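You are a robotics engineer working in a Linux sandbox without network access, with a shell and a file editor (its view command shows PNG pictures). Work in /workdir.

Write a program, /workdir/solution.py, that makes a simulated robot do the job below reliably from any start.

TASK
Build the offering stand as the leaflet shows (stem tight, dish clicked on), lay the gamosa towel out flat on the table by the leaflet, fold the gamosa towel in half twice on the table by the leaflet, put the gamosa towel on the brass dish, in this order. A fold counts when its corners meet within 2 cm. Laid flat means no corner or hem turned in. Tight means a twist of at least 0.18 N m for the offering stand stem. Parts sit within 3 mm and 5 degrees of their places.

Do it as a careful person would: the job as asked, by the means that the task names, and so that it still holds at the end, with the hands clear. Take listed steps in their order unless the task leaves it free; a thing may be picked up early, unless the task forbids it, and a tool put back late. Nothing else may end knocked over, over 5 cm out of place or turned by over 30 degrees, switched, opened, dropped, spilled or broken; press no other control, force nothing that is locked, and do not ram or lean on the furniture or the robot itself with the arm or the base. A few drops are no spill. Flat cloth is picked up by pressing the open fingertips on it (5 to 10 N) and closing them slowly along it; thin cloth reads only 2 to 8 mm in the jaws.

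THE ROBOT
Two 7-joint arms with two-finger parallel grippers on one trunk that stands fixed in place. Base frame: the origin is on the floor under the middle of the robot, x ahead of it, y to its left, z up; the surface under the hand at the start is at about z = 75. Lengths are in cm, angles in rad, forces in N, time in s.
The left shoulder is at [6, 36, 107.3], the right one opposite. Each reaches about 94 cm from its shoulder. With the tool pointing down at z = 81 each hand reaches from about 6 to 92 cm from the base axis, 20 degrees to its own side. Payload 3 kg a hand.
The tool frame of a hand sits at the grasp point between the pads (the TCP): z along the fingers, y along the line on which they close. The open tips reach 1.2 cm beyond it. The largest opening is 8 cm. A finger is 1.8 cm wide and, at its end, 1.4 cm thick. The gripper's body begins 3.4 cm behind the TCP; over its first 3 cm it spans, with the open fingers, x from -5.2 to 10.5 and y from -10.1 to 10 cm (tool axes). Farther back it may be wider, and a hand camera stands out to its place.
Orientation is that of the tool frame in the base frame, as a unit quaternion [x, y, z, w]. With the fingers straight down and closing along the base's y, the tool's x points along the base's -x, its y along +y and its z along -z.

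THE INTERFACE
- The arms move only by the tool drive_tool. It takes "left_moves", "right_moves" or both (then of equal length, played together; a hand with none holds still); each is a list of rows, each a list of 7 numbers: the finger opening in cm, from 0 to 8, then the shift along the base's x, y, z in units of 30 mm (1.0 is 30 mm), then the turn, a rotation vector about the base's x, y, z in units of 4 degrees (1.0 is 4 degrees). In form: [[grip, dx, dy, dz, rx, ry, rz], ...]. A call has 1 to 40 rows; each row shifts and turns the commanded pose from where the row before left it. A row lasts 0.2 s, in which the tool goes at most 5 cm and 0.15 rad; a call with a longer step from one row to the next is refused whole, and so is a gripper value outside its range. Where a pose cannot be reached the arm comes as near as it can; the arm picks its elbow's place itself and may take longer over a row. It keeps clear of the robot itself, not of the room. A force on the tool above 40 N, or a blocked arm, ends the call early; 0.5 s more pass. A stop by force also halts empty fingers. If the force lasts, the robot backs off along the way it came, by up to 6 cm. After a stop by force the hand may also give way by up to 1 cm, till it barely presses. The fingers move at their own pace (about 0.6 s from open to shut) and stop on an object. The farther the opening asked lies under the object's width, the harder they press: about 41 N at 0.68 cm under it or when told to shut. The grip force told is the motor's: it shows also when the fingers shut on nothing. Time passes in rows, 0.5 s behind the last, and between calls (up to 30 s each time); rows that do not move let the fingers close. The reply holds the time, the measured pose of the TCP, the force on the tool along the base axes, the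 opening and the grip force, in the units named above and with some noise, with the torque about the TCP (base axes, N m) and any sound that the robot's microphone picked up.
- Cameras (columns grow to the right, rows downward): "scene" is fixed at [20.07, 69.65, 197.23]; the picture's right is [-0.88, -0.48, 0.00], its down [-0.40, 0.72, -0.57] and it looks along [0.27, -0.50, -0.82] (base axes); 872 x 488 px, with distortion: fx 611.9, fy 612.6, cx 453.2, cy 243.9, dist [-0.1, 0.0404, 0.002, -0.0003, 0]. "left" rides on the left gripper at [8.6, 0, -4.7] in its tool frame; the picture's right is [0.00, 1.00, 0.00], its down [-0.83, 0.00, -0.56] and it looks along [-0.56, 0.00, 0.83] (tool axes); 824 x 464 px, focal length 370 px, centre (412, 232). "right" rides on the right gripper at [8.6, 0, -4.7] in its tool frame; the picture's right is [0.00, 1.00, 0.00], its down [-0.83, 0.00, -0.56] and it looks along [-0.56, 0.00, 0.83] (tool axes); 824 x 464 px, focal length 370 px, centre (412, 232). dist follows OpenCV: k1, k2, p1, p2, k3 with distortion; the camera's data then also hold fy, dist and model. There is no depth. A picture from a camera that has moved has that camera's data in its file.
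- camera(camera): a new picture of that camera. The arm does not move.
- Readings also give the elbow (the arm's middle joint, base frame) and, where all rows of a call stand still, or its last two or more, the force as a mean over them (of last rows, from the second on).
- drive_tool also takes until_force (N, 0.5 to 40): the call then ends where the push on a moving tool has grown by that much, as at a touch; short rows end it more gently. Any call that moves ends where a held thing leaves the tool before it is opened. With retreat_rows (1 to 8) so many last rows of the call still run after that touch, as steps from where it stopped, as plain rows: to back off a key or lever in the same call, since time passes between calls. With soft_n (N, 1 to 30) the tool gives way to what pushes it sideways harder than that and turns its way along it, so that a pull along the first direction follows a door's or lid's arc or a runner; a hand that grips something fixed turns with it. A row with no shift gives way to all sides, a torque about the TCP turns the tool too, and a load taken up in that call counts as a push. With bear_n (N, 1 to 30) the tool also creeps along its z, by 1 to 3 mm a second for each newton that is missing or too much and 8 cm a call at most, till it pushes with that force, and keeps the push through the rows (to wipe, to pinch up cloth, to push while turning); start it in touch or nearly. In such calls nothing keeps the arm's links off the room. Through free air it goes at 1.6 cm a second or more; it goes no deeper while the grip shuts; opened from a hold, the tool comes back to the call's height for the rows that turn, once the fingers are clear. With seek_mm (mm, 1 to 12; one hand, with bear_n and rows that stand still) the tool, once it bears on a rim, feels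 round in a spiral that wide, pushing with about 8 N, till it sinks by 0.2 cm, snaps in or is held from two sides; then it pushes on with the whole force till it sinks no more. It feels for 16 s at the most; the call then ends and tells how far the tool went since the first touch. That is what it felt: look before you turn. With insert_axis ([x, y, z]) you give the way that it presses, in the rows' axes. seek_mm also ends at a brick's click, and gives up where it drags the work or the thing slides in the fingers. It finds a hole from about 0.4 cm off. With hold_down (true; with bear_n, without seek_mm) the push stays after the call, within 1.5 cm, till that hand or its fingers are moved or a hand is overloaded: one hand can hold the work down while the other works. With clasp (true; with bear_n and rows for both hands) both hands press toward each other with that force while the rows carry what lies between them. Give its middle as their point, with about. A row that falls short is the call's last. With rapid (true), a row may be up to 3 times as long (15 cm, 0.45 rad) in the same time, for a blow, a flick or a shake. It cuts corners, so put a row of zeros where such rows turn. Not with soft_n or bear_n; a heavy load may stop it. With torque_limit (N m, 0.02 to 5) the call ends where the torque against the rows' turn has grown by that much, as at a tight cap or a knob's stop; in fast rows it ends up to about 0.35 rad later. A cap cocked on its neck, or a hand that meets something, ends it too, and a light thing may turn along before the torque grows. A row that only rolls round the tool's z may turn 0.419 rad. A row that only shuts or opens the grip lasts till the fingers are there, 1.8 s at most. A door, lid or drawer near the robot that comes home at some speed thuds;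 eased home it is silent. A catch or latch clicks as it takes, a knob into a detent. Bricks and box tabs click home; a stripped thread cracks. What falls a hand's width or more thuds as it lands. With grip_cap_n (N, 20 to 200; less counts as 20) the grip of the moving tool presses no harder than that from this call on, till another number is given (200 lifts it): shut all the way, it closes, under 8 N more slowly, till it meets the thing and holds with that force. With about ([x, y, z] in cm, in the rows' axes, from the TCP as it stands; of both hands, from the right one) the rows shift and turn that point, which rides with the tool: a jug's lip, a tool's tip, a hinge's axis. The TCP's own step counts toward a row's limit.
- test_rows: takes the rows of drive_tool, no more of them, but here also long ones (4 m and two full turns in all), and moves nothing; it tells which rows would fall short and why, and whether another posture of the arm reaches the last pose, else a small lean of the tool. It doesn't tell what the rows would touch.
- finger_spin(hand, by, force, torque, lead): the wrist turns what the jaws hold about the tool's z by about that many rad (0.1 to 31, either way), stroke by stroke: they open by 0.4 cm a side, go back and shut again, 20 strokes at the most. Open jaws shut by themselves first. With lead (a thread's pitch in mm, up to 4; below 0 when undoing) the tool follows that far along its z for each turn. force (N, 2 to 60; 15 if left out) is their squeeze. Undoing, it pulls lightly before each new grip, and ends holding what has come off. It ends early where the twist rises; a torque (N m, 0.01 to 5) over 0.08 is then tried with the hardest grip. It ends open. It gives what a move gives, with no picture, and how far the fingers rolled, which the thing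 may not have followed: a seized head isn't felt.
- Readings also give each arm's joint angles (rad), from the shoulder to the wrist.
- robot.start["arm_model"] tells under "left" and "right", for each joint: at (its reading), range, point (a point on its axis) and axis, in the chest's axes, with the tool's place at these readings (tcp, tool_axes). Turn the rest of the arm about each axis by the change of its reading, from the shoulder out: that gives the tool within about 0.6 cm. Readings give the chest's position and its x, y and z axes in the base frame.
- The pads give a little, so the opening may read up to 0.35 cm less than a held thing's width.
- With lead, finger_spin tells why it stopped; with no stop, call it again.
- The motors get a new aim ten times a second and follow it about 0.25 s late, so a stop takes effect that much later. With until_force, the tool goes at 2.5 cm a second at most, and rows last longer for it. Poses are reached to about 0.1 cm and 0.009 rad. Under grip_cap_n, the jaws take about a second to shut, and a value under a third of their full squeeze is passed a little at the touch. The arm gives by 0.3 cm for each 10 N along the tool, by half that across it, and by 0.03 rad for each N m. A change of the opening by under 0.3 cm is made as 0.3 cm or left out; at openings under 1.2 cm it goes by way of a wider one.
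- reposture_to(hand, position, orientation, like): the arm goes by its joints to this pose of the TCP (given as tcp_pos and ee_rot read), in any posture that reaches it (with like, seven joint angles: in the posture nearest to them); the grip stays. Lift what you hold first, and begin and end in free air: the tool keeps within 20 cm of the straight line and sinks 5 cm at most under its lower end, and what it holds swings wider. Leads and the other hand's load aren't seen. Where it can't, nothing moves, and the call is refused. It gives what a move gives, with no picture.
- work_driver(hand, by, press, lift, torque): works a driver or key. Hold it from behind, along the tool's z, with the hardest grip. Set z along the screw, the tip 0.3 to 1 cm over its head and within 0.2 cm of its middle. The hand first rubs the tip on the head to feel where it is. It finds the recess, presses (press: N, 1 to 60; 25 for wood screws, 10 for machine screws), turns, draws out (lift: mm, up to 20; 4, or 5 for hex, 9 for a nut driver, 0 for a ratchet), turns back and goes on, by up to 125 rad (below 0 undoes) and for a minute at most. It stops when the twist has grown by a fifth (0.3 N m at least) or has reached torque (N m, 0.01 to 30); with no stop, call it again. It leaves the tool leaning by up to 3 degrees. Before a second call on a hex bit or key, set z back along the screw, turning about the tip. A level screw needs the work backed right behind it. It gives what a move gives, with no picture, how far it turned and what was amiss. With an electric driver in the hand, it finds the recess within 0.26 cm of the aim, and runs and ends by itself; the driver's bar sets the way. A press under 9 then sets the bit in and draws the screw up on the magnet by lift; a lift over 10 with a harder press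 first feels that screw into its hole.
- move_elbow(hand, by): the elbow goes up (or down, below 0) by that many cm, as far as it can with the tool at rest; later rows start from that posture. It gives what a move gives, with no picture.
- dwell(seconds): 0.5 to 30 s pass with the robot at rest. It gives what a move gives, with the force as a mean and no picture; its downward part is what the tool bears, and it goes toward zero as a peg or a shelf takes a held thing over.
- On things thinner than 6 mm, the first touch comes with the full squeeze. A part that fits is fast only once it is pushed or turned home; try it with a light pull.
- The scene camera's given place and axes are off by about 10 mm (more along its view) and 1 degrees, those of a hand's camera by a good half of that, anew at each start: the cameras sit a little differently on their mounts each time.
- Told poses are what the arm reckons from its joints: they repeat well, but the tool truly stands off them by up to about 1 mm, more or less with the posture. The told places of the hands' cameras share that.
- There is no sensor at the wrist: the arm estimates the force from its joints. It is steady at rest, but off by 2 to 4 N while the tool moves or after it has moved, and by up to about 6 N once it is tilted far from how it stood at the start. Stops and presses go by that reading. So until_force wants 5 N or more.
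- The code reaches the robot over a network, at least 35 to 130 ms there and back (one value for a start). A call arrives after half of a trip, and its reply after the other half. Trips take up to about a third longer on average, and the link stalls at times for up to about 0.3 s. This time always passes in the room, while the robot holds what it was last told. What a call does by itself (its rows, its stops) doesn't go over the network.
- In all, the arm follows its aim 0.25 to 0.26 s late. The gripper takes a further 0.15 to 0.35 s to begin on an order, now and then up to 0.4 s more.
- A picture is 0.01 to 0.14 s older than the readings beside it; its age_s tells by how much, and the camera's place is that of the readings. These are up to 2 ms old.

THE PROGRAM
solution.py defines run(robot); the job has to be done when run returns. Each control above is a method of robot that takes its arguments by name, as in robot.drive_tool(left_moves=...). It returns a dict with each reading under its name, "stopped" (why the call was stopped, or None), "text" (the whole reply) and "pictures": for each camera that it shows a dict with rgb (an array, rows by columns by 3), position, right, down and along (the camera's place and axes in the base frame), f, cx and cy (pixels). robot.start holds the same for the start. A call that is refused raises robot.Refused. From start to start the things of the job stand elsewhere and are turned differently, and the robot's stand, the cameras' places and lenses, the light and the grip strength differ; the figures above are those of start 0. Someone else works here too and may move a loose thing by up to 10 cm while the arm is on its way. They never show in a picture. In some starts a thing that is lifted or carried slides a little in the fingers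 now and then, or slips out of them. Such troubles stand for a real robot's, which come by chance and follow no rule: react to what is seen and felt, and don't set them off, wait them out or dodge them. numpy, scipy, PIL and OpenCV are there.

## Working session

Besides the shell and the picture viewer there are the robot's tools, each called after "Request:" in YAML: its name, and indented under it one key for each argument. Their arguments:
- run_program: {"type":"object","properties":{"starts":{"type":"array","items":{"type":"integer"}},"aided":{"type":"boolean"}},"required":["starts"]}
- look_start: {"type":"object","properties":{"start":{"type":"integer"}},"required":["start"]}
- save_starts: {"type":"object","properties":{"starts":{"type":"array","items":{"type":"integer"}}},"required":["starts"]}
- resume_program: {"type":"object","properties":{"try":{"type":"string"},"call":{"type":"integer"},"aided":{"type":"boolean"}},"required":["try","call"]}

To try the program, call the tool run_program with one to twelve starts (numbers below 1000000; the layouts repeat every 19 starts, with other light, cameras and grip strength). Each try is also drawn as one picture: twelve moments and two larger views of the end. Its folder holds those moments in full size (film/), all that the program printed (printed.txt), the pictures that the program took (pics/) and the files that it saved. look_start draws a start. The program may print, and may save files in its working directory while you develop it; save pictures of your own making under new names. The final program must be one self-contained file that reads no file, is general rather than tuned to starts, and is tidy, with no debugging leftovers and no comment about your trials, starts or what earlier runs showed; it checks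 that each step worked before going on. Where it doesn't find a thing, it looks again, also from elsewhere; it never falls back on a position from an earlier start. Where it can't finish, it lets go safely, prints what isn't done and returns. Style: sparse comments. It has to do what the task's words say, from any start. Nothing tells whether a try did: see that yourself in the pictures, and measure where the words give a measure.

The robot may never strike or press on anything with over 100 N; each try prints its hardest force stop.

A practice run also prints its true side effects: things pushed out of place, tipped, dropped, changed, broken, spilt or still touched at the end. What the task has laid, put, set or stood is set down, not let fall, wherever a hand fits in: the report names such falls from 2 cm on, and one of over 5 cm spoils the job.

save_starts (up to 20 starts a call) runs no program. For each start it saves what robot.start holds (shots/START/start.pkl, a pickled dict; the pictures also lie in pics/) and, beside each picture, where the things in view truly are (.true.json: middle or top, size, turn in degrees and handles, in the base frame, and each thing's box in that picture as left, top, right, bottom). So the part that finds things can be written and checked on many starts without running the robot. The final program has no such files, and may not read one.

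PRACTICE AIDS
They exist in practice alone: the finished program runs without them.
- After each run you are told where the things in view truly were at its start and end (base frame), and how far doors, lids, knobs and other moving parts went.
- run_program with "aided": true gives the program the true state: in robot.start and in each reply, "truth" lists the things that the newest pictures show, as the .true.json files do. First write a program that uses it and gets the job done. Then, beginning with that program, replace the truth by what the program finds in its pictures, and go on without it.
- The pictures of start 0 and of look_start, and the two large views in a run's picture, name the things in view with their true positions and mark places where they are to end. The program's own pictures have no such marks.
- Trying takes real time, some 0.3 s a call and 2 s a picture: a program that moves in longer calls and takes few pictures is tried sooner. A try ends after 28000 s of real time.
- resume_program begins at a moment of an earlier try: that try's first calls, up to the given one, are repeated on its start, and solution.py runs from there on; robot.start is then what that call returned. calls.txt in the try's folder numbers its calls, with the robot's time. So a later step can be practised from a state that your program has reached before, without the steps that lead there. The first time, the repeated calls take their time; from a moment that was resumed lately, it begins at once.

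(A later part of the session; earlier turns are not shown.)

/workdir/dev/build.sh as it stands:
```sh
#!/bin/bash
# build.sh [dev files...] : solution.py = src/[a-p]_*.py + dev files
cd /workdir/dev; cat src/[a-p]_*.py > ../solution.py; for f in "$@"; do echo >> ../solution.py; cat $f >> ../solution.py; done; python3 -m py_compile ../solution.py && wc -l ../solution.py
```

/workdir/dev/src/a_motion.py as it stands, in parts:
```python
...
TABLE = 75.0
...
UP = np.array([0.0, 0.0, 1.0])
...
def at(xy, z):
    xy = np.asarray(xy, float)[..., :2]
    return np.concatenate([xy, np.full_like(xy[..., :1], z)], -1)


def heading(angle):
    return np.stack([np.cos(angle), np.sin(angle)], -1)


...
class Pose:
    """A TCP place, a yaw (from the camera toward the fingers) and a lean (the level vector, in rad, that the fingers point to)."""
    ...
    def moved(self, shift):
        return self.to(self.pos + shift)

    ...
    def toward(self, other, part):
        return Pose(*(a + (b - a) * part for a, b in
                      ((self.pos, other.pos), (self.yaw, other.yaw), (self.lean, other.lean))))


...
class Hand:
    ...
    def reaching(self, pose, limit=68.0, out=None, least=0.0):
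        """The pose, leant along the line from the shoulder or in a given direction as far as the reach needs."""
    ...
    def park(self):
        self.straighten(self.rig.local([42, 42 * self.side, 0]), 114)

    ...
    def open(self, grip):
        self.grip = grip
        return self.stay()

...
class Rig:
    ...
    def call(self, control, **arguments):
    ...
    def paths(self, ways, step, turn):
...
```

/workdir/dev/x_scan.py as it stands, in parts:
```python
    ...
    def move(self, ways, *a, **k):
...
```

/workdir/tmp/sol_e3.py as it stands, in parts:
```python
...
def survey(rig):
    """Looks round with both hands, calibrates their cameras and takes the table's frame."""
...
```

```bash
cd /workdir/dev; cat src/f_cloth.py; cat src/b_view.py | head -170
```

```text
def red(colours):
    """How red each place of a map is against the reddest near it; wood, white and glare give none."""
    excess = np.maximum(colours[..., 0] - colours[..., 1] - 2 * np.maximum(colours[..., 1] - colours[..., 2], 0), 0)
    return ramp(excess / np.maximum(cv2.dilate(excess, disc(1)), 0.3 * colours[..., 0] + 10), 0.25, 0.65)


def white(colours):
    green, blue, _ = chroma(colours)
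    return ramp(green, -0.06, -0.02) * ramp(blue, -0.2, -0.12)


def disc(width):
    return cv2.getStructuringElement(cv2.MORPH_ELLIPSE, (2 * round(width / 2 / Sheet.STEP) + 1,) * 2)


class Corner:
    """A corner of the towel: its tip, and the directions of the red long hem and of the white end from there."""
    DIAMOND = np.array([4.3, 4.1])
    PRINT = [(grid(low, high, 0.2).reshape(-1, 2), is_red) for low, high, is_red in (
        ((0.3, 0.3), (1.7, 1.1), True), ((2.0, 0.3), (4.0, 1.1), True), ((1.6, 1.8), (1.6, 3.6), True),
        ((-0.9, 0.2), (-0.3, 1.4), False), ((0.2, -0.9), (3.6, -0.3), False), ((0.3, 1.9), (0.9, 3.5), False),
        ((2.3, 1.9), (3.1, 2.9), False))]

    def __init__(self, tip, hem, end, score=1.0, curled=False):
        self.tip, self.hem, self.end, self.score, self.curled = tip, hem, end, score, curled
        self.inward = unit(hem + end)
        self.side = 1 if end @ left_of(hem) > 0 else -1

    def middle(self, size):
        return self.tip + size @ [self.hem, self.end] / 2


class Sheet:
    """The towel from above: a map of its red print, and the outline of all cloth that hangs together with it."""
    STEP = 0.125

    def __init__(self, view, low=(-2, -14), high=(LEAFLET - 0.5, HALF_WIDTH + 2), z=TABLE + 0.1):
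        self.points = grid(low, high, self.STEP)
        colours, self.seen = view.sample(at(self.points, z))
        self.red = (red(colours) * self.seen).astype(np.float32)
        pale = white(colours) * self.seen
        pale *= (self.points[..., 0] > 0.8) | (colours[..., 1] > 0.8 * np.percentile(colours[..., 1] * pale, 98))
        cloth = (cv2.GaussianBlur(pale.astype(np.float32), (0, 0), 1) > 0.5) | (self.red > 0.5)
        cloth = cv2.morphologyEx(cv2.morphologyEx(cloth.astype(np.uint8), cv2.MORPH_CLOSE, disc(0.8)), cv2.MORPH_OPEN, disc(0.5))
        _, labels = cv2.connectedComponents(cloth)
        amounts = np.bincount(labels.ravel(), (self.red * cloth).ravel()) * self.STEP ** 2
        self.mask = binary_fill_holes((labels == amounts.argmax()) & (amounts.max() > 2))
        self.cloth = self.points[self.mask]
        dot, gap, frame = (self.filtered([(np.vstack([radius * around(24) for radius in radii]), True)])
                           for radii in ((0.1, 0.25), (0.7,), (1.15, 1.25)))
        self.diamonds = np.minimum(dot, frame) - gap

    def filtered(self, pattern):
        half = round(4.5 / self.STEP)
        kernel = np.zeros((2 * half + 1,) * 2, np.float32)
        for spots, is_red in pattern:
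            np.add.at(kernel, tuple(np.round(spots / self.STEP).astype(int).T + half), (1 if is_red else -1) / len(spots))
        return cv2.filter2D(self.red, -1, kernel, borderType=cv2.BORDER_CONSTANT)

    def amount(self, layer, points):
        index = ((points - self.points[0, 0]) / self.STEP)[..., ::-1].astype(np.float32)
        return cv2.remap(layer.astype(np.float32), index.reshape(-1, index.shape[-2], 2), None, cv2.INTER_LINEAR).reshape(index.shape[:-1])

    def refine_corner(self, tip, angle, turn):
        best = None
        for reach, twist in ((0.3, 8), (0.1, 3)):
            options = grid((-2,) * 4, (2,) * 4, 1).reshape(-1, 4) * [reach / 2, reach / 2, rad(twist) / 2, rad(twist)]
            options += [*tip, angle, angle + turn * math.pi / 2] if best is None else best
            axes = heading(options[:, 2:])
            scores = np.prod([abs(self.amount(self.red, options[:, None, :2] + spots @ axes).mean(1) - (not is_red))
                              for spots, is_red in Corner.PRINT], 0) - 0.1 * abs((axes[:, 0] * axes[:, 1]).sum(1))
            best = options[scores.argmax()]
        axes = heading(best[2:])
        diamond = self.amount(self.diamonds, best[:2] + grid((3.6, 3.3), (5.2, 5.1), 0.1).reshape(-1, 2) @ axes).max()
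        return Corner(best[:2], *axes, float(scores.max() * (0.5 + 0.5 * ramp(diamond, 0.2, 0.5))))

    def corners(self, least=0.6):
        """The corners that the print shows, the clearest first."""
        shapes = list(itertools.product(np.radians(np.arange(0, 360, 10)), (1, -1)))
        scores = np.array([self.filtered([(spots @ [heading(angle), turn * left_of(heading(angle))], is_red) for spots, is_red in Corner.PRINT])
                           for angle, turn in shapes])
        best, which = scores.max(0), scores.argmax(0)
        peaks = np.argwhere((best == cv2.dilate(best, disc(1))) & (best > 1.7) & (cv2.erode(self.seen.astype(np.uint8), disc(3), borderValue=0) > 0))
        found = [self.refine_corner(self.points[i, j], *shapes[which[i, j]]) for i, j in peaks]
        found = sorted((corner for corner in found if corner.score > least), key=lambda corner: -corner.score)
        return [corner for i, corner in enumerate(found) if all(norm(corner.tip - other.tip) > 2 for other in found[:i])]

    def diamond_places(self):
        marks = cv2.GaussianBlur(self.diamonds, (0, 0), 1)
        return self.points[(marks == cv2.dilate(marks, disc(3))) & (marks > 0.25)]

    def curled_corners(self, goal, side):
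        """Corners whose tips may stand up, told by a diamond beside a hem that runs roughly toward a goal."""
        found = []
        for diamond, extra in itertools.product(self.diamond_places(), np.radians(np.arange(-40, 41, 3))):
            hem = heading(angle_of(goal - diamond) + extra)
            axes = np.array([hem, side * left_of(hem)])
            tip = diamond - Corner.DIAMOND @ axes
            band, beside = (self.amount(self.red, tip + grid((4, low), (10, low + 0.6), 0.2) @ axes).mean() for low in (0.4, -1.1))
            found.append(Corner(tip, *axes, band - beside, curled=True))
        return sorted((corner for corner in found if corner.score > 0.85), key=lambda corner: -corner.score)

    def hem_corners(self, ahead):
        """The corners of the long hem from which the towel runs ahead, told by their diamonds whatever the tips do."""
        pairs = [(a, b) for a, b in itertools.permutations(self.diamond_places(), 2) if a[1] - b[1] > 27 and norm(a - b) < 35]
        if not pairs:
            return []
        a, b = min(pairs, key=lambda pair: sum(pair) @ ahead)
        end = left_of(unit(b - a)) * np.sign(left_of(b - a) @ ahead)
        return [Corner(diamond - Corner.DIAMOND @ [hem, end], hem, end, curled=True) for diamond, hem in ((a, unit(b - a)), (b, unit(a - b)))
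                if norm(self.edge(diamond, -end) - diamond) < 6]

    def again(self, corner):
        """A known corner as this picture shows it."""
        axes = np.array([corner.hem, corner.end])
        seen = self.corners(0.6 if corner.curled else 0.25) + self.curled_corners(corner.tip + 40 * corner.hem, corner.side)
        for other in seen + [Corner(diamond - Corner.DIAMOND @ axes, *axes, curled=True) for diamond in self.diamond_places()]:
            if other.side == corner.side and norm(other.tip - corner.tip) < 3.5:
                return other
        raise Trouble('the corner was lost from sight')

    def edge(self, point, direction):
        """Where the cloth ends on the line from a point in a direction."""
        offsets = self.cloth - point
        offsets = offsets[abs(offsets @ left_of(direction)) < 1]
        if not len(offsets):
            raise Trouble('the edge of the towel was not found')
        return point + direction * np.percentile(offsets @ direction, 99.5)

    def hem_middle(self, tips, inward):
        """The middle of a long hem, halfway between the inner red bands."""
        bands = []
        for tip, other in (tips, tips[::-1]):
            line = tip + 2.8 * inward + np.outer(np.arange(5.9, 8.5, 0.05), unit(other - tip))
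            weights = self.amount(self.red, line)
            if not 0.12 < weights.mean() < 0.5:
                raise Trouble('a band of the print is not where it should be')
            bands.append(weights @ line / weights.sum())
        return self.edge(np.mean(bands, 0), -inward)

    def tip(self, direction):
        """The outermost point of the cloth in a direction."""
        if not len(self.cloth):
            raise Trouble('the towel was not found')
        return self.cloth[np.argsort(self.cloth @ direction)[-3:]].mean(0)

    def top_corner(self, toward):
        """The corner of a folded towel's top layer, told by the row of diamonds that runs from it roughly toward a direction."""
        pairs = [(a, b) for a, b in itertools.permutations(self.diamond_places(), 2) if abs(norm(b - a) - 4.5) < 0.7 and (b - a) @ toward > 0]
        if not pairs:
            raise Trouble('the top layer does not lie flat')
        first, second = min(pairs, key=lambda pair: pair[0] @ toward)
        end = unit(sum(b - a for a, b in pairs if unit(b - a) @ unit(second - first) > 0.95))
        return Corner(first - Corner.DIAMOND @ [left_of(end), end], left_of(end), end)

    def stack(self, hem, end):
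        """At a stack of corners: the tip of their common outline, and that of the top layer, told by its first diamond."""
        axes = np.array([hem, end])
        hems = self.points[self.mask & (self.red > 0.5)] @ axes.T
        if not len(hems):
            raise Trouble('the towel was not found')
        outer = np.percentile(hems[(hems < hems[hems.sum(1).argmin()] + 2.5).all(1)], 3, axis=0) @ axes
        spots = grid((3, 2.3), (7.5, 6.5), 0.1).reshape(-1, 2)
        marks = self.amount(self.diamonds, outer + spots @ axes)
        if marks.max() < 0.3:
            raise Trouble('the top corner does not lie flat')
        return outer, outer + np.maximum(spots[marks.argmax()] - Corner.DIAMOND, 0) @ axes


class View:
    """A hand camera's picture, with its pose corrected for how the camera sits on its mount."""

    def __init__(self, picture, hand):
        self.raw = np.ascontiguousarray(picture['rgb'], np.uint8)
        self.told_eye = hand.rig.local(picture['position']) + hand.bias
        self.told_axes = hand.rig.axes.T @ np.array([picture[key] for key in ('right', 'down', 'along')], float).T
        self.focal, self.centre = picture['f'], np.array([picture['cx'], picture['cy']]) - 0.5
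        self.remount(hand.mount)
        self.rebalance(hand.balance)

    def remount(self, mount):
        self.eye = self.told_eye + self.told_axes @ mount[:3]
        self.axes = self.told_axes @ turned(mount[3:])

    def rebalance(self, balance):
        self.rgb = cv2.GaussianBlur(np.minimum(self.raw * balance, 255).astype(np.float32), (0, 0), 0.6)

    def pixels(self, points):
        local = (np.asarray(points, float) - self.eye) @ self.axes
        return local[..., :2] / np.maximum(local[..., 2:], 1e-3) * self.focal + self.centre

    def rays(self, pixels):
        flat = (np.asarray(pixels, float) - self.centre) / self.focal
        rays = np.concatenate([flat, np.ones_like(flat[..., :1])], -1) @ self.axes.T
        return rays / np.linalg.norm(rays, axis=-1, keepdims=True)

    def clear(self, pixels, floor=FINGER_ROW):
        """Whether pixels lie in the picture and above the band that the fingers travel in."""
        u, v = pixels[..., 0], pixels[..., 1]
        height, width = self.raw.shape[:2]
        return (u > 2) & (u < width - 3) & (v > 2) & (v < min(floor, height - 3))

    def colours(self, pixels):
        pixels = pixels.astype(np.float32)
        colours = cv2.remap(self.rgb, pixels.reshape(len(pixels), -1, 2), None, cv2.INTER_LINEAR, borderMode=cv2.BORDER_REPLICATE)
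        return colours.reshape(pixels.shape[:-1] + (3,))

    def sample(self, points, floor=FINGER_ROW):
        pixels = self.pixels(points)
        return self.colours(pixels), self.clear(pixels, floor)


def steepest_rise(profile):
    rise = np.maximum(np.diff(profile), 0)
    first = max(rise.argmax() - 2, 0)
    weights = rise[first:first + 5] + 1e-6
    return first + 0.5 + weights @ np.arange(len(weights)) / weights.sum()


def find_pads(views):
    """The outer tip corners of the two open pads in the picture, and the colour of the grey fingers beside them."""
    stack = np.array([view.raw for view in views])
    colour, brightest = stack.mean(0), cv2.GaussianBlur(stack.max((0, 3)).astype(np.float32), (0, 0), 0.8)
    grey = colour.max(2)
    dark = (brightest < 1.5 * np.percentile(brightest[340:], 6) + 12).astype(np.uint8)
    dark[:280] = 0
    count, labels, stats, middles = cv2.connectedComponentsWithStats(cv2.morphologyEx(dark, cv2.MORPH_OPEN, np.ones((9, 9))))
    corners, greys = [], []
    for side in (-1, 1):
        pad = max(range(1, count), key=lambda i: stats[i, 4] * ((middles[i, 0] - views[0].centre[0]) * side > 0))
        rows, columns = np.nonzero(labels == pad)
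        top = int(np.percentile(rows, 2))
        lines = np.arange(top + 8, min(top + 38, rows.max()))
        rough = [side * (side * columns[rows == v]).max() for v in lines]
        edge = np.polyfit(lines, [u + side * (steepest_rise(grey[v, u + side * np.arange(-5, 7)]) - 5)
                                  for u, v in zip(rough, lines)], 1)
        tip = np.median([top + 4 - steepest_rise(grey[top + 4 - np.arange(14), int(np.polyval(edge, top)) - side * i])
                         for i in range(10, 28)])
        corners.append([np.polyval(edge, tip), tip])
        greys += [colour[v, u + side * 9] for u, v in zip(rough, lines)]
    return np.array(corners), np.median(greys, 0)


def match_features(views):
    sift = cv2.SIFT_create(2500, contrastThreshold=0.02)
    features, pairs = [], []
    for view in views:
        points, looks = sift.detectAndCompute(cv2.cvtColor(view.raw[:FINGER_ROW], cv2.COLOR_RGB2GRAY), None)
        features.append((view, np.array([point.pt for point in points]) - 0.25, looks))
    for (a, pixels_a, looks_a), (b, pixels_b, looks_b) in itertools.combinations(features, 2):
        good = [(best.queryIdx, best.trainIdx) for best, second in cv2.BFMatcher().knnMatch(looks_a, looks_b, k=2)
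                if best.distance < 0.8 * second.distance]
        if good and norm(a.told_eye - b.told_eye) > 2:
            first, second = np.array(good).T
            pairs.append((a, b, pixels_a[first], pixels_b[second]))
    return pairs


def calibrate(hand, views):
    """Finds the camera's white balance and its offset on its mount, with the hand still at the last view.

    The offset puts the pads where they are seen and makes the sight lines of matching features meet.
    """
    corners, grey = find_pads(views)
    pads = hand.pos + (PAD_CORNER * [[1, -1, 1], [1, 1, 1]]) @ hand.rot.T
    pairs = match_features(views)

    def misses(mount):
        for view in views:
            view.remount(mount)
        out = []
        for a, b, pixels_a, pixels_b in pairs:
            base, ray_a, ray_b = unit(b.eye - a.eye), a.rays(pixels_a), b.rays(pixels_b)
            plane_a, plane_b = np.cross(base, ray_a), np.cross(base, ray_b)
            out.append((plane_a * ray_b).sum(1) * a.focal / np.sqrt((plane_a ** 2 + plane_b ** 2).sum(1)))
        return np.concatenate(out)

    def costs(mount):
        seen = misses(mount)[keep] / noise
        return np.concatenate([np.arcsinh(seen) * math.sqrt(60 / max(len(seen), 60)),
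                               (views[-1].pixels(pads) - corners).ravel() / 0.7, mount / usual])

    mount, usual = np.zeros(6), np.array([0.5, 0.5, 1.0, 0.01, 0.01, 0.01])
    for gate, noise in ((0, 1.0), (12, 2.0), (4, 0.8), (1.5, 0.4)):
        keep = abs(misses(mount)) < gate
        mount = least_squares(costs, mount, x_scale=usual).x
    hand.mount, hand.balance = mount, grey.max() / grey
    for view in views:
        view.remount(hand.mount)
        view.rebalance(hand.balance)


def chroma(colours):
    """Log ratios of green to red and of blue to green, and the log brightness."""
    logs = np.log(colours + 6)
    return logs[..., 1] - logs[..., 0], logs[..., 2] - logs[..., 1], logs[..., 0]


def find_table(views):
    """The middle of the table's near edge and the table's yaw, from where its wood ends in all views."""
    step = 0.5
    points = grid((-20, -100), (140, 100), step)
    slopes, counts = np.zeros(points.shape, np.float32), np.full(points.shape[:2], 1.5, np.float32)
    for view in views:
        colours, clear = view.sample(at(points, TABLE))
        green, _, light = chroma(colours)
        wood = cv2.GaussianBlur(0.7 * light - 4 * green, (0, 0), 1)
        clear = cv2.erode(clear.astype(np.uint8), np.ones((5, 5)))
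        slopes += np.tanh(np.stack(np.gradient(wood), -1) / 0.1) * clear[..., None]
        counts += clear
    slopes /= counts[..., None]

    def best_at(yaw):
        axes = np.array([heading(yaw), left_of(heading(yaw))])
        places = grid((-10, -110), (130, 110), step) @ axes
        index = ((places - points[0, 0]) / step)[..., ::-1].astype(np.float32)
        ahead, aside = np.moveaxis(cv2.remap(slopes, index, None, cv2.INTER_LINEAR) @ axes.T, -1, 0)
        half, deep = round(HALF_WIDTH / step), round(LEAFLET / step)
        sides = np.roll(cv2.blur(aside, (1, deep)), -deep // 2, 0)
        score = (cv2.blur(ahead, (2 * half, 1)) + 0.5 * (np.roll(sides, half, 1) - np.roll(sides, -half, 1))
                 - 0.3 * np.roll(cv2.blur(ahead, (half, 1)), -deep, 0))
        best = np.unravel_index(score.argmax(), score.shape)
        return float(score[best]), yaw, places[best]

    _, yaw, _ = max(best_at(yaw) for yaw in np.radians(np.arange(-75, 76, 1.5)))
    score, yaw, origin = max(best_at(yaw + extra) for extra in np.radians(np.arange(-1, 1.1, 0.25)))
    return origin, yaw, score
```

```bash
cd /workdir/dev; cat > x_scan2.py <<'EOF'
import re
np.set_printoptions(precision=1, suppress=True)
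def run(robot):
    rig = Rig(robot); survey(rig)
    for h in rig.hands: h.park()
    print(rig.origin[:2].round())
    L, R = rig.hands
    def short(*way):
        rows = rig.rows(rig.paths({R: way}, 25, 0.7))
        text = rig.call('test_rows', right_moves=rows[R])['text']
        if 'fall short' not in text: return '.'
        m = re.findall(r'short by ([\d.]+) cm', text)
        return ('B' if 'body' in text else 'J' if 'joint' in text else 'O') + '%.0f' % max(map(float, m or [99])) + ('*' if 'nother posture' in text else '')
    def clampway(tip, hem, slant, backoff, off=0):
        pointing = rad(hem - 90 + off); spot = tip + 2.4 * heading(rad(hem)) + 2.4 * heading(rad(hem - 90))
        under = Pose(at(spot, TABLE - 0.3), pointing + rad(90), heading(pointing) * rad(slant)); back = at(-backoff * heading(pointing), 0)
        return under.moved([5, -6, 24]), under.moved(back + 8 * UP), under.moved(back), under, under.moved(3 * UP)
    for hem in (60, 45, 30):
        for slant in (44, 36, 28):
            print('hem', hem, 'slant', slant, ' '.join(short(*clampway(np.array([-4., y]), hem, slant, 4.5)) for y in (-10, -5, 0, 5, 10, 15)))
    way = clampway(np.array([-4., 5]), 60, 44, 4.5)
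    R.move(way[0]); print(rig.state['right_elbow'], np.round(rig.state['right_joint angles'], 2))
    rows = rig.rows(rig.paths({R: way[1:]}, 25, 0.7)); print(rig.call('test_rows', right_moves=rows[R])['text'][:600])
    for by in (-5, -5, -5, -5, 30):
        try: r = rig.call('move_elbow', hand='right', by=by)
        except Trouble as e: print(e)
        print(by, rig.state['right_elbow'], short(*way[1:]))
EOF
./build.sh x_scan2.py
```

```text
1712 ../solution.py
```

Request:
run_program:
  starts: [9,7,8]
  aided: true

```text
start 9: the program ran to its end; ended at 34 s after 83 calls; force stops 0; side effects: none; picture: runs/121_start9/film.png
truly, at the start (base frame, cm): offering stand foot middle [50.0, -35.5, 80.3], turned -90.0 degrees; petal ring middle [35.0, -22.3, 75.6], turned 8.0 degrees; silver collar middle [35.6, -31.8, 76.0], turned -3.0 degrees; offering stand stem middle [31.3, -43.0, 77.4], turned -171.0 degrees; brass dish middle [49.0, -9.0, 76.7], turned -90.0 degrees; gamosa towel middle [42.5, 21.8, 76.9], its own corners [[36.2, 25.7, 76.1], [36.1, 12.8, 78.3], [45.0, 7.1, 76.1], [48.4, 26.8, 75.1]], 28% lying open; table by the leaflet top [49.5, -5.0, 75.0], turned -90.0 degrees; brass dish top [49.0, -9.0, 76.5], turned -90.0 degrees; offering stand leaflet middle [75.0, -5.0, 88.3], turned -90.0 degrees
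truly, at the end (base frame, cm): offering stand foot middle [50.0, -35.5, 80.3], turned -90.0 degrees; petal ring middle [35.0, -22.3, 75.6], turned 8.0 degrees; silver collar middle [35.6, -31.8, 76.0], turned -3.0 degrees; brass dish middle [49.0, -9.0, 76.7], turned -90.0 degrees; gamosa towel middle [42.5, 21.8, 76.9], its own corners [[36.2, 25.7, 76.1], [36.1, 12.8, 78.3], [45.0, 7.1, 76.1], [48.4, 26.8, 75.1]], 28% lying open; table by the leaflet top [49.5, -5.0, 75.0], turned -90.0 degrees; brass dish top [49.0, -9.0, 76.5], turned -90.0 degrees; offering stand leaflet middle [75.0, -5.0, 88.3], turned -90.0 degrees
[28. -4.]
hem 60 slant 44 B4* B4* B4* B4* B4* O10*
hem 60 slant 36 B2* B2* B2* B2* B2* O6*
hem 60 slant 28 B1* B1* B1* B1* B1* B1*
hem 45 slant 44 B4* B4* B4* B4* B4* O12*
hem 45 slant 36 B2* B2* B2* B2* B2* O7*
hem 45 slant 28 B1* B1* B1* B1* B1* B1*
hem 30 slant 44 . . . . . O6*
hem 30 slant 36 . . . . . .
hem 30 slant 28 . . . . . .
[-12.8, -25.91, 131.99] [-0.1 -0.8  1.3  2.7 -0.1  0.7  0.1]
right hand would fall short: row 2, 3, 4 (row 2: the arm would meet the robot's body; short by 3.6 cm and 0.0 rad; another posture of the arm reaches the last pose)
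-5 [-16.8, -23.7, 127.2] B4*
-5 [-19.51, -22.2, 122.41] B4*
-5 [-21.1, -21.11, 117.8] B4*
-5 [-22.11, -20.3, 112.88] B4*
30 [0.41, -32.3, 139.2] B4*

start 7: the program ran to its end; ended at 33 s after 83 calls; force stops 0; side effects: none; picture: runs/121_start7/film.png
truly, at the start (base frame, cm): offering stand foot middle [54.1, -35.2, 80.3], turned -89.0 degrees; petal ring middle [42.4, -23.0, 75.6], turned 6.0 degrees; silver collar middle [40.3, -33.6, 76.0], turned 2.0 degrees; offering stand stem middle [36.5, -42.3, 77.4], turned -161.0 degrees; brass dish middle [54.0, -9.0, 76.7], turned -90.0 degrees; gamosa towel middle [47.5, 21.8, 76.9], its own corners [[41.3, 25.7, 76.1], [41.1, 12.8, 78.3], [50.0, 7.0, 76.1], [53.4, 26.8, 75.1]], 28% lying open; table by the leaflet top [54.5, -5.0, 75.0], turned -90.0 degrees; brass dish top [54.0, -9.0, 76.5], turned -90.0 degrees; offering stand leaflet middle [80.0, -5.0, 88.3], turned -90.0 degrees
truly, at the end (base frame, cm): petal ring middle [42.4, -23.0, 75.6], turned 6.0 degrees; silver collar middle [40.3, -33.6, 76.0], turned 2.0 degrees; brass dish middle [54.0, -9.0, 76.7], turned -90.0 degrees; gamosa towel middle [47.5, 21.8, 76.9], its own corners [[41.3, 25.7, 76.1], [41.1, 12.8, 78.3], [50.0, 7.0, 76.1], [53.4, 26.8, 75.1]], 28% lying open; table by the leaflet top [54.5, -5.0, 75.0], turned -90.0 degrees; brass dish top [54.0, -9.0, 76.5], turned -90.0 degrees
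[32. -5.]
hem 60 slant 44 B1* B1* B1* B1* B1* B1*
hem 60 slant 36 . . . . . .
hem 60 slant 28 . . . . . .
hem 45 slant 44 . . . . . .
hem 45 slant 36 . . . . . .
hem 45 slant 28 . . . . . .
hem 30 slant 44 . . . . . .
hem 30 slant 36 . . . . . .
hem 30 slant 28 . . . . . .
[-9.9, -22.6, 132.51] [-0.3 -0.7  1.3  2.6 -0.1  0.7  0.1]
right hand would fall short: row 2 (row 2: the arm would meet the robot's body; short by 0.6 cm and 0.0 rad; another posture of the arm reaches the last pose)
-5 [-12.81, -20.7, 129.21] B1*
-5 [-16.1, -18.39, 123.71] B1*
-5 [-18.07, -16.82, 118.11] B1*
-5 [-18.1, -16.8, 118.2] B1*
30 [4.13, -31.5, 139.6] B1*

start 8: the program ran to its end; ended at 29 s after 83 calls; force stops 0; side effects: none; picture: runs/121_start8/film.png
truly, at the start (base frame, cm): offering stand foot middle [53.9, -29.9, 80.3], turned -87.0 degrees; petal ring middle [39.5, -19.8, 75.6], turned 3.0 degrees; silver collar middle [40.3, -27.2, 76.0], turned -9.0 degrees; offering stand stem middle [39.0, -37.1, 77.4], turned -150.0 degrees; brass dish middle [54.0, -4.0, 76.7], turned -90.0 degrees; gamosa towel middle [47.5, 26.8, 76.9], its own corners [[41.3, 30.7, 76.1], [41.1, 17.8, 78.3], [50.0, 12.0, 76.1], [53.4, 31.8, 75.1]], 28% lying open; table by the leaflet top [54.5, 0.0, 75.0], turned -90.0 degrees; brass dish top [54.0, -4.0, 76.5], turned -90.0 degrees; offering stand leaflet middle [80.0, 0.0, 88.3], turned -90.0 degrees
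truly, at the end (base frame, cm): offering stand foot middle [53.9, -29.9, 80.3], turned -87.0 degrees; petal ring middle [39.5, -19.8, 75.6], turned 3.0 degrees; offering stand stem middle [39.0, -37.1, 77.4], turned -150.0 degrees; brass dish middle [54.0, -4.0, 76.7], turned -90.0 degrees; gamosa towel middle [47.5, 26.8, 76.9], its own corners [[41.3, 30.7, 76.1], [41.1, 17.8, 78.3], [50.0, 12.0, 76.1], [53.4, 31.8, 75.1]], 28% lying open; table by the leaflet top [54.5, 0.0, 75.0], turned -90.0 degrees; brass dish top [54.0, -4.0, 76.5], turned -90.0 degrees; offering stand leaflet middle [80.0, 0.0, 88.3], turned -90.0 degrees
[32.  0.]
hem 60 slant 44 B1* B1* B1* B1* B1* O10*
hem 60 slant 36 . . . . . O6*
hem 60 slant 28 . . . . . .
hem 45 slant 44 . . . . . .
hem 45 slant 36 . . . . . .
hem 45 slant 28 . . . . . .
hem 30 slant 44 . . . . . .
hem 30 slant 36 . . . . . .
hem 30 slant 28 . . . . . .
[-7.41, -20.61, 132.79] [-0.4 -0.7  1.5  2.5 -0.2  0.7  0.1]
right hand would fall short: row 2 (row 2: the arm would meet the robot's body; short by 0.7 cm and 0.0 rad; another posture of the arm reaches the last pose)
-5 [-11.91, -18.13, 127.89] B1*
-5 [-14.59, -16.39, 123.51] B1*
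-5 [-15.21, -16.04, 122.01] B1*
-5 [-15.21, -15.99, 122.1] B1*
30 [3.6, -26.59, 138.5] B1*
```

```bash
cd /workdir/dev; python3 - <<'EOF'
s=open('x_scan2.py').read()
i=s.index("    for hem in (60, 45, 30):")
s=s[:i]+'''    for slant, b in ((44, 4.5), (44, 3), (38, 3)):
        print('fold slant', slant, 'back', b, ' '.join('%d:' % hem + short(*clampway(np.array([-4.3, 5]), hem, slant, b)) for hem in (60, 52, 45, 40, 35, 30)))
    def offerway(az, slant, backoff, x=-.3):
        under = Pose(at([x, 7], TABLE - 0.3), rad(az + 90), heading(rad(az)) * rad(slant)); back = at(-backoff * heading(rad(az)), 0); s = under.moved(3 * UP)
        mid = Pose((11, 11, 101), s.yaw)
        return (under.moved([5, -6, 24]), under.moved(back + 8 * UP), under.moved(back), under, s, s.moved([2, 2, 7]), R.reaching(mid), R.reaching(mid.toward(Pose((24, -3.5, 113), math.pi), .5)), R.reaching(Pose((24, -3.5, 113), math.pi)))
    for slant, b in ((44, 4.5), (44, 3), (38, 3), (32, 3)):
        print('offer slant', slant, 'back', b, ' '.join('%d:' % az + short(*offerway(az, slant, b)) for az in (-60, -45, -30, 0, 30, 45, 52, 60, 67, 75)))
'''
open('x_scan2.py','w').write(s)
EOF
./build.sh x_scan2.py
```

```text
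1710 ../solution.py
```

Request:
run_program:
  starts: [9,7,5,0,13]
  aided: true

```text
start 9: the program ran to its end; ended at 23 s after 75 calls; force stops 0; side effects: none; picture: runs/122_start9/film.png
truly, at the start (base frame, cm): offering stand foot middle [50.0, -35.5, 80.3], turned -90.0 degrees; petal ring middle [35.0, -22.3, 75.6], turned 8.0 degrees; silver collar middle [35.6, -31.8, 76.0], turned -3.0 degrees; offering stand stem middle [31.3, -43.0, 77.4], turned -171.0 degrees; brass dish middle [49.0, -9.0, 76.7], turned -90.0 degrees; gamosa towel middle [42.5, 21.8, 76.9], its own corners [[36.2, 25.7, 76.1], [36.1, 12.8, 78.3], [45.0, 7.1, 76.1], [48.4, 26.8, 75.1]], 28% lying open; table by the leaflet top [49.5, -5.0, 75.0], turned -90.0 degrees; brass dish top [49.0, -9.0, 76.5], turned -90.0 degrees; offering stand leaflet middle [75.0, -5.0, 88.3], turned -90.0 degrees
truly, at the end (base frame, cm): offering stand foot middle [50.0, -35.5, 80.3], turned -90.0 degrees; petal ring middle [35.0, -22.3, 75.6], turned 8.0 degrees; silver collar middle [35.6, -31.8, 76.0], turned -3.0 degrees; offering stand stem middle [31.3, -43.0, 77.4], turned -171.0 degrees; brass dish middle [49.0, -9.0, 76.7], turned -90.0 degrees; gamosa towel middle [42.5, 21.8, 76.9], its own corners [[36.2, 25.7, 76.1], [36.1, 12.8, 78.3], [45.0, 7.1, 76.1], [48.4, 26.8, 75.1]], 28% lying open; table by the leaflet top [49.5, -5.0, 75.0], turned -90.0 degrees; brass dish top [49.0, -9.0, 76.5], turned -90.0 degrees
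[28. -4.]
fold slant 44 back 4.5 60:B4* 52:B4* 45:B4* 40:B4* 35:B2* 30:.
fold slant 44 back 3 60:B4* 52:B4* 45:B3* 40:B2* 35:. 30:.
fold slant 38 back 3 60:B3* 52:B3* 45:B2* 40:B2* 35:. 30:.
offer slant 44 back 4.5 -60:. -45:B4* -30:B4* 0:B4* 30:B4* 45:B4* 52:B2* 60:J3* 67:J1* 75:.
offer slant 44 back 3 -60:. -45:B3* -30:B4* 0:B4* 30:B4* 45:B3* 52:B0* 60:J2* 67:. 75:.
offer slant 38 back 3 -60:. -45:B2* -30:B3* 0:B3* 30:J3* 45:B2* 52:. 60:. 67:. 75:.
offer slant 32 back 3 -60:. -45:B1* -30:B2* 0:B2* 30:B2* 45:B1* 52:. 60:. 67:. 75:.

start 7: the program ran to its end; ended at 23 s after 75 calls; force stops 0; side effects: none; picture: runs/122_start7/film.png
truly, at the start (base frame, cm): offering stand foot middle [54.1, -35.2, 80.3], turned -89.0 degrees; petal ring middle [42.4, -23.0, 75.6], turned 6.0 degrees; silver collar middle [40.3, -33.6, 76.0], turned 2.0 degrees; offering stand stem middle [36.5, -42.3, 77.4], turned -161.0 degrees; brass dish middle [54.0, -9.0, 76.7], turned -90.0 degrees; gamosa towel middle [47.5, 21.8, 76.9], its own corners [[41.3, 25.7, 76.1], [41.1, 12.8, 78.3], [50.0, 7.0, 76.1], [53.4, 26.8, 75.1]], 28% lying open; table by the leaflet top [54.5, -5.0, 75.0], turned -90.0 degrees; brass dish top [54.0, -9.0, 76.5], turned -90.0 degrees; offering stand leaflet middle [80.0, -5.0, 88.3], turned -90.0 degrees
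truly, at the end (base frame, cm): offering stand foot middle [54.1, -35.2, 80.3], turned -89.0 degrees; petal ring middle [42.4, -23.0, 75.6], turned 6.0 degrees; silver collar middle [40.3, -33.6, 76.0], turned 2.0 degrees; offering stand stem middle [36.5, -42.3, 77.4], turned -161.0 degrees; brass dish middle [54.0, -9.0, 76.7], turned -90.0 degrees; gamosa towel middle [47.5, 21.8, 76.9], its own corners [[41.3, 25.7, 76.1], [41.1, 12.8, 78.3], [50.0, 7.0, 76.1], [53.4, 26.8, 75.1]], 28% lying open; table by the leaflet top [54.5, -5.0, 75.0], turned -90.0 degrees; brass dish top [54.0, -9.0, 76.5], turned -90.0 degrees
[32. -5.]
fold slant 44 back 4.5 60:B1* 52:. 45:. 40:. 35:. 30:.
fold slant 44 back 3 60:. 52:. 45:. 40:. 35:. 30:.
fold slant 38 back 3 60:. 52:. 45:. 40:. 35:. 30:.
offer slant 44 back 4.5 -60:. -45:. -30:. 0:B2* 30:. 45:. 52:B8* 60:. 67:. 75:.
offer slant 44 back 3 -60:. -45:. -30:. 0:B1* 30:. 45:. 52:. 60:. 67:. 75:.
offer slant 38 back 3 -60:. -45:. -30:. 0:. 30:. 45:. 52:. 60:. 67:. 75:.
offer slant 32 back 3 -60:. -45:. -30:. 0:. 30:. 45:. 52:. 60:. 67:. 75:.

start 5: the program ran to its end; ended at 22 s after 75 calls; force stops 0; side effects: none; picture: runs/122_start5/film.png
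truly, at the start (base frame, cm): offering stand foot middle [61.0, -40.0, 80.3], turned -91.0 degrees; petal ring middle [43.4, -27.0, 75.6], turned 20.0 degrees; silver collar middle [43.2, -37.3, 76.0], turned -3.0 degrees; offering stand stem middle [45.6, -47.0, 77.5], turned -105.0 degrees; brass dish middle [59.0, -14.0, 76.7], turned -90.0 degrees; gamosa towel middle [52.5, 16.8, 76.9], its own corners [[46.3, 20.7, 76.1], [46.1, 7.8, 78.3], [55.0, 2.0, 76.1], [58.4, 21.8, 75.1]], 28% lying open; table by the leaflet top [59.5, -10.0, 75.0], turned -90.0 degrees; brass dish top [59.0, -14.0, 76.5], turned -90.0 degrees; offering stand leaflet middle [85.0, -10.0, 88.3], turned -90.0 degrees
truly, at the end (base frame, cm): offering stand foot middle [61.0, -40.0, 80.3], turned -91.0 degrees; petal ring middle [43.4, -27.0, 75.6], turned 20.0 degrees; silver collar middle [43.2, -37.3, 76.0], turned -3.0 degrees; offering stand stem middle [45.6, -47.0, 77.5], turned -105.0 degrees; brass dish middle [59.0, -14.0, 76.7], turned -90.0 degrees; gamosa towel middle [52.5, 16.8, 76.9], its own corners [[46.3, 20.7, 76.1], [46.1, 7.8, 78.3], [55.0, 2.0, 76.1], [58.4, 21.8, 75.1]], 28% lying open; table by the leaflet top [59.5, -10.0, 75.0], turned -90.0 degrees; brass dish top [59.0, -14.0, 76.5], turned -90.0 degrees
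[ 38. -10.]
fold slant 44 back 4.5 60:. 52:. 45:. 40:. 35:. 30:.
fold slant 44 back 3 60:. 52:. 45:. 40:. 35:. 30:.
fold slant 38 back 3 60:. 52:. 45:. 40:. 35:. 30:.
offer slant 44 back 4.5 -60:. -45:. -30:. 0:. 30:. 45:J1* 52:. 60:. 67:. 75:.
offer slant 44 back 3 -60:. -45:. -30:. 0:. 30:. 45:. 52:. 60:. 67:. 75:.
offer slant 38 back 3 -60:. -45:. -30:. 0:. 30:. 45:. 52:. 60:. 67:. 75:.
offer slant 32 back 3 -60:. -45:. -30:. 0:. 30:. 45:. 52:. 60:. 67:. 75:.

start 0: the program ran to its end; ended at 23 s after 75 calls; force stops 0; side effects: none; picture: runs/122_start0/film.png
truly, at the start (base frame, cm): offering stand foot middle [77.1, -29.2, 80.3], turned -91.0 degrees; petal ring middle [59.9, -17.0, 75.6], turned -21.0 degrees; silver collar middle [61.4, -27.8, 76.0], turned -9.0 degrees; offering stand stem middle [60.2, -37.5, 77.4], turned -160.0 degrees; brass dish middle [74.0, -4.0, 76.7], turned -90.0 degrees; gamosa towel middle [67.5, 26.8, 76.9], its own corners [[61.2, 30.7, 76.1], [61.1, 17.8, 78.3], [70.0, 12.1, 76.1], [73.4, 31.9, 75.1]], 28% lying open; table by the leaflet top [74.5, 0.0, 75.0], turned -90.0 degrees; brass dish top [74.0, -4.0, 76.5], turned -90.0 degrees
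truly, at the end (base frame, cm): offering stand foot middle [77.1, -29.2, 80.3], turned -91.0 degrees; petal ring middle [59.9, -17.0, 75.6], turned -21.0 degrees; silver collar middle [61.4, -27.8, 76.0], turned -9.0 degrees; offering stand stem middle [60.2, -37.5, 77.4], turned -160.0 degrees; brass dish middle [74.0, -4.0, 76.7], turned -90.0 degrees; gamosa towel middle [67.5, 26.8, 76.9], its own corners [[61.2, 30.7, 76.1], [61.1, 17.8, 78.3], [70.0, 12.1, 76.1], [73.4, 31.9, 75.1]], 28% lying open; table by the leaflet top [74.5, 0.0, 75.0], turned -90.0 degrees; brass dish top [74.0, -4.0, 76.5], turned -90.0 degrees
[52.  0.]
fold slant 44 back 4.5 60:. 52:. 45:. 40:. 35:. 30:.
fold slant 44 back 3 60:. 52:. 45:. 40:. 35:. 30:.
fold slant 38 back 3 60:. 52:. 45:. 40:. 35:. 30:.
offer slant 44 back 4.5 -60:. -45:. -30:. 0:. 30:. 45:. 52:. 60:. 67:. 75:.
offer slant 44 back 3 -60:. -45:. -30:. 0:. 30:. 45:. 52:. 60:. 67:. 75:.
offer slant 38 back 3 -60:. -45:. -30:. 0:. 30:. 45:. 52:. 60:. 67:. 75:.
offer slant 32 back 3 -60:. -45:. -30:. 0:. 30:. 45:. 52:. 60:. 67:. 75:.

start 13: the program ran to its end; ended at 25 s after 75 calls; force stops 0; side effects: none; picture: runs/122_start13/film.png
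truly, at the start (base frame, cm): offering stand foot middle [61.3, -19.3, 80.3], turned -89.0 degrees; petal ring middle [42.3, -7.1, 75.6], turned 2.0 degrees; silver collar middle [42.7, -18.5, 76.0], turned -10.0 degrees; offering stand stem middle [44.0, -27.7, 77.4], turned -175.0 degrees; brass dish middle [59.0, 6.0, 76.7], turned -90.0 degrees; gamosa towel middle [52.5, 36.8, 76.9], its own corners [[46.2, 40.7, 76.1], [46.1, 27.8, 78.3], [54.9, 22.1, 76.1], [58.3, 41.9, 75.1]], 28% lying open; table by the leaflet top [59.5, 10.0, 75.0], turned -90.0 degrees; brass dish top [59.0, 6.0, 76.5], turned -90.0 degrees
truly, at the end (base frame, cm): offering stand foot middle [61.3, -19.3, 80.3], turned -89.0 degrees; petal ring middle [42.3, -7.1, 75.6], turned 2.0 degrees; silver collar middle [42.7, -18.5, 76.0], turned -10.0 degrees; offering stand stem middle [44.0, -27.7, 77.4], turned -175.0 degrees; brass dish middle [59.0, 6.0, 76.7], turned -90.0 degrees; gamosa towel middle [52.5, 36.8, 76.9], its own corners [[46.2, 40.7, 76.1], [46.1, 27.8, 78.3], [54.9, 22.1, 76.1], [58.3, 41.9, 75.1]], 28% lying open; table by the leaflet top [59.5, 10.0, 75.0], turned -90.0 degrees; brass dish top [59.0, 6.0, 76.5], turned -90.0 degrees
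[38. 10.]
fold slant 44 back 4.5 60:. 52:. 45:. 40:. 35:. 30:.
fold slant 44 back 3 60:. 52:. 45:. 40:. 35:. 30:.
fold slant 38 back 3 60:. 52:. 45:. 40:. 35:. 30:.
offer slant 44 back 4.5 -60:. -45:. -30:. 0:. 30:. 45:. 52:. 60:. 67:. 75:.
offer slant 44 back 3 -60:. -45:. -30:. 0:. 30:. 45:. 52:. 60:. 67:. 75:.
offer slant 38 back 3 -60:. -45:. -30:. 0:. 30:. 45:. 52:. 60:. 67:. 75:.
offer slant 32 back 3 -60:. -45:. -30:. 0:. 30:. 45:. 52:. 60:. 67:. 75:.
```

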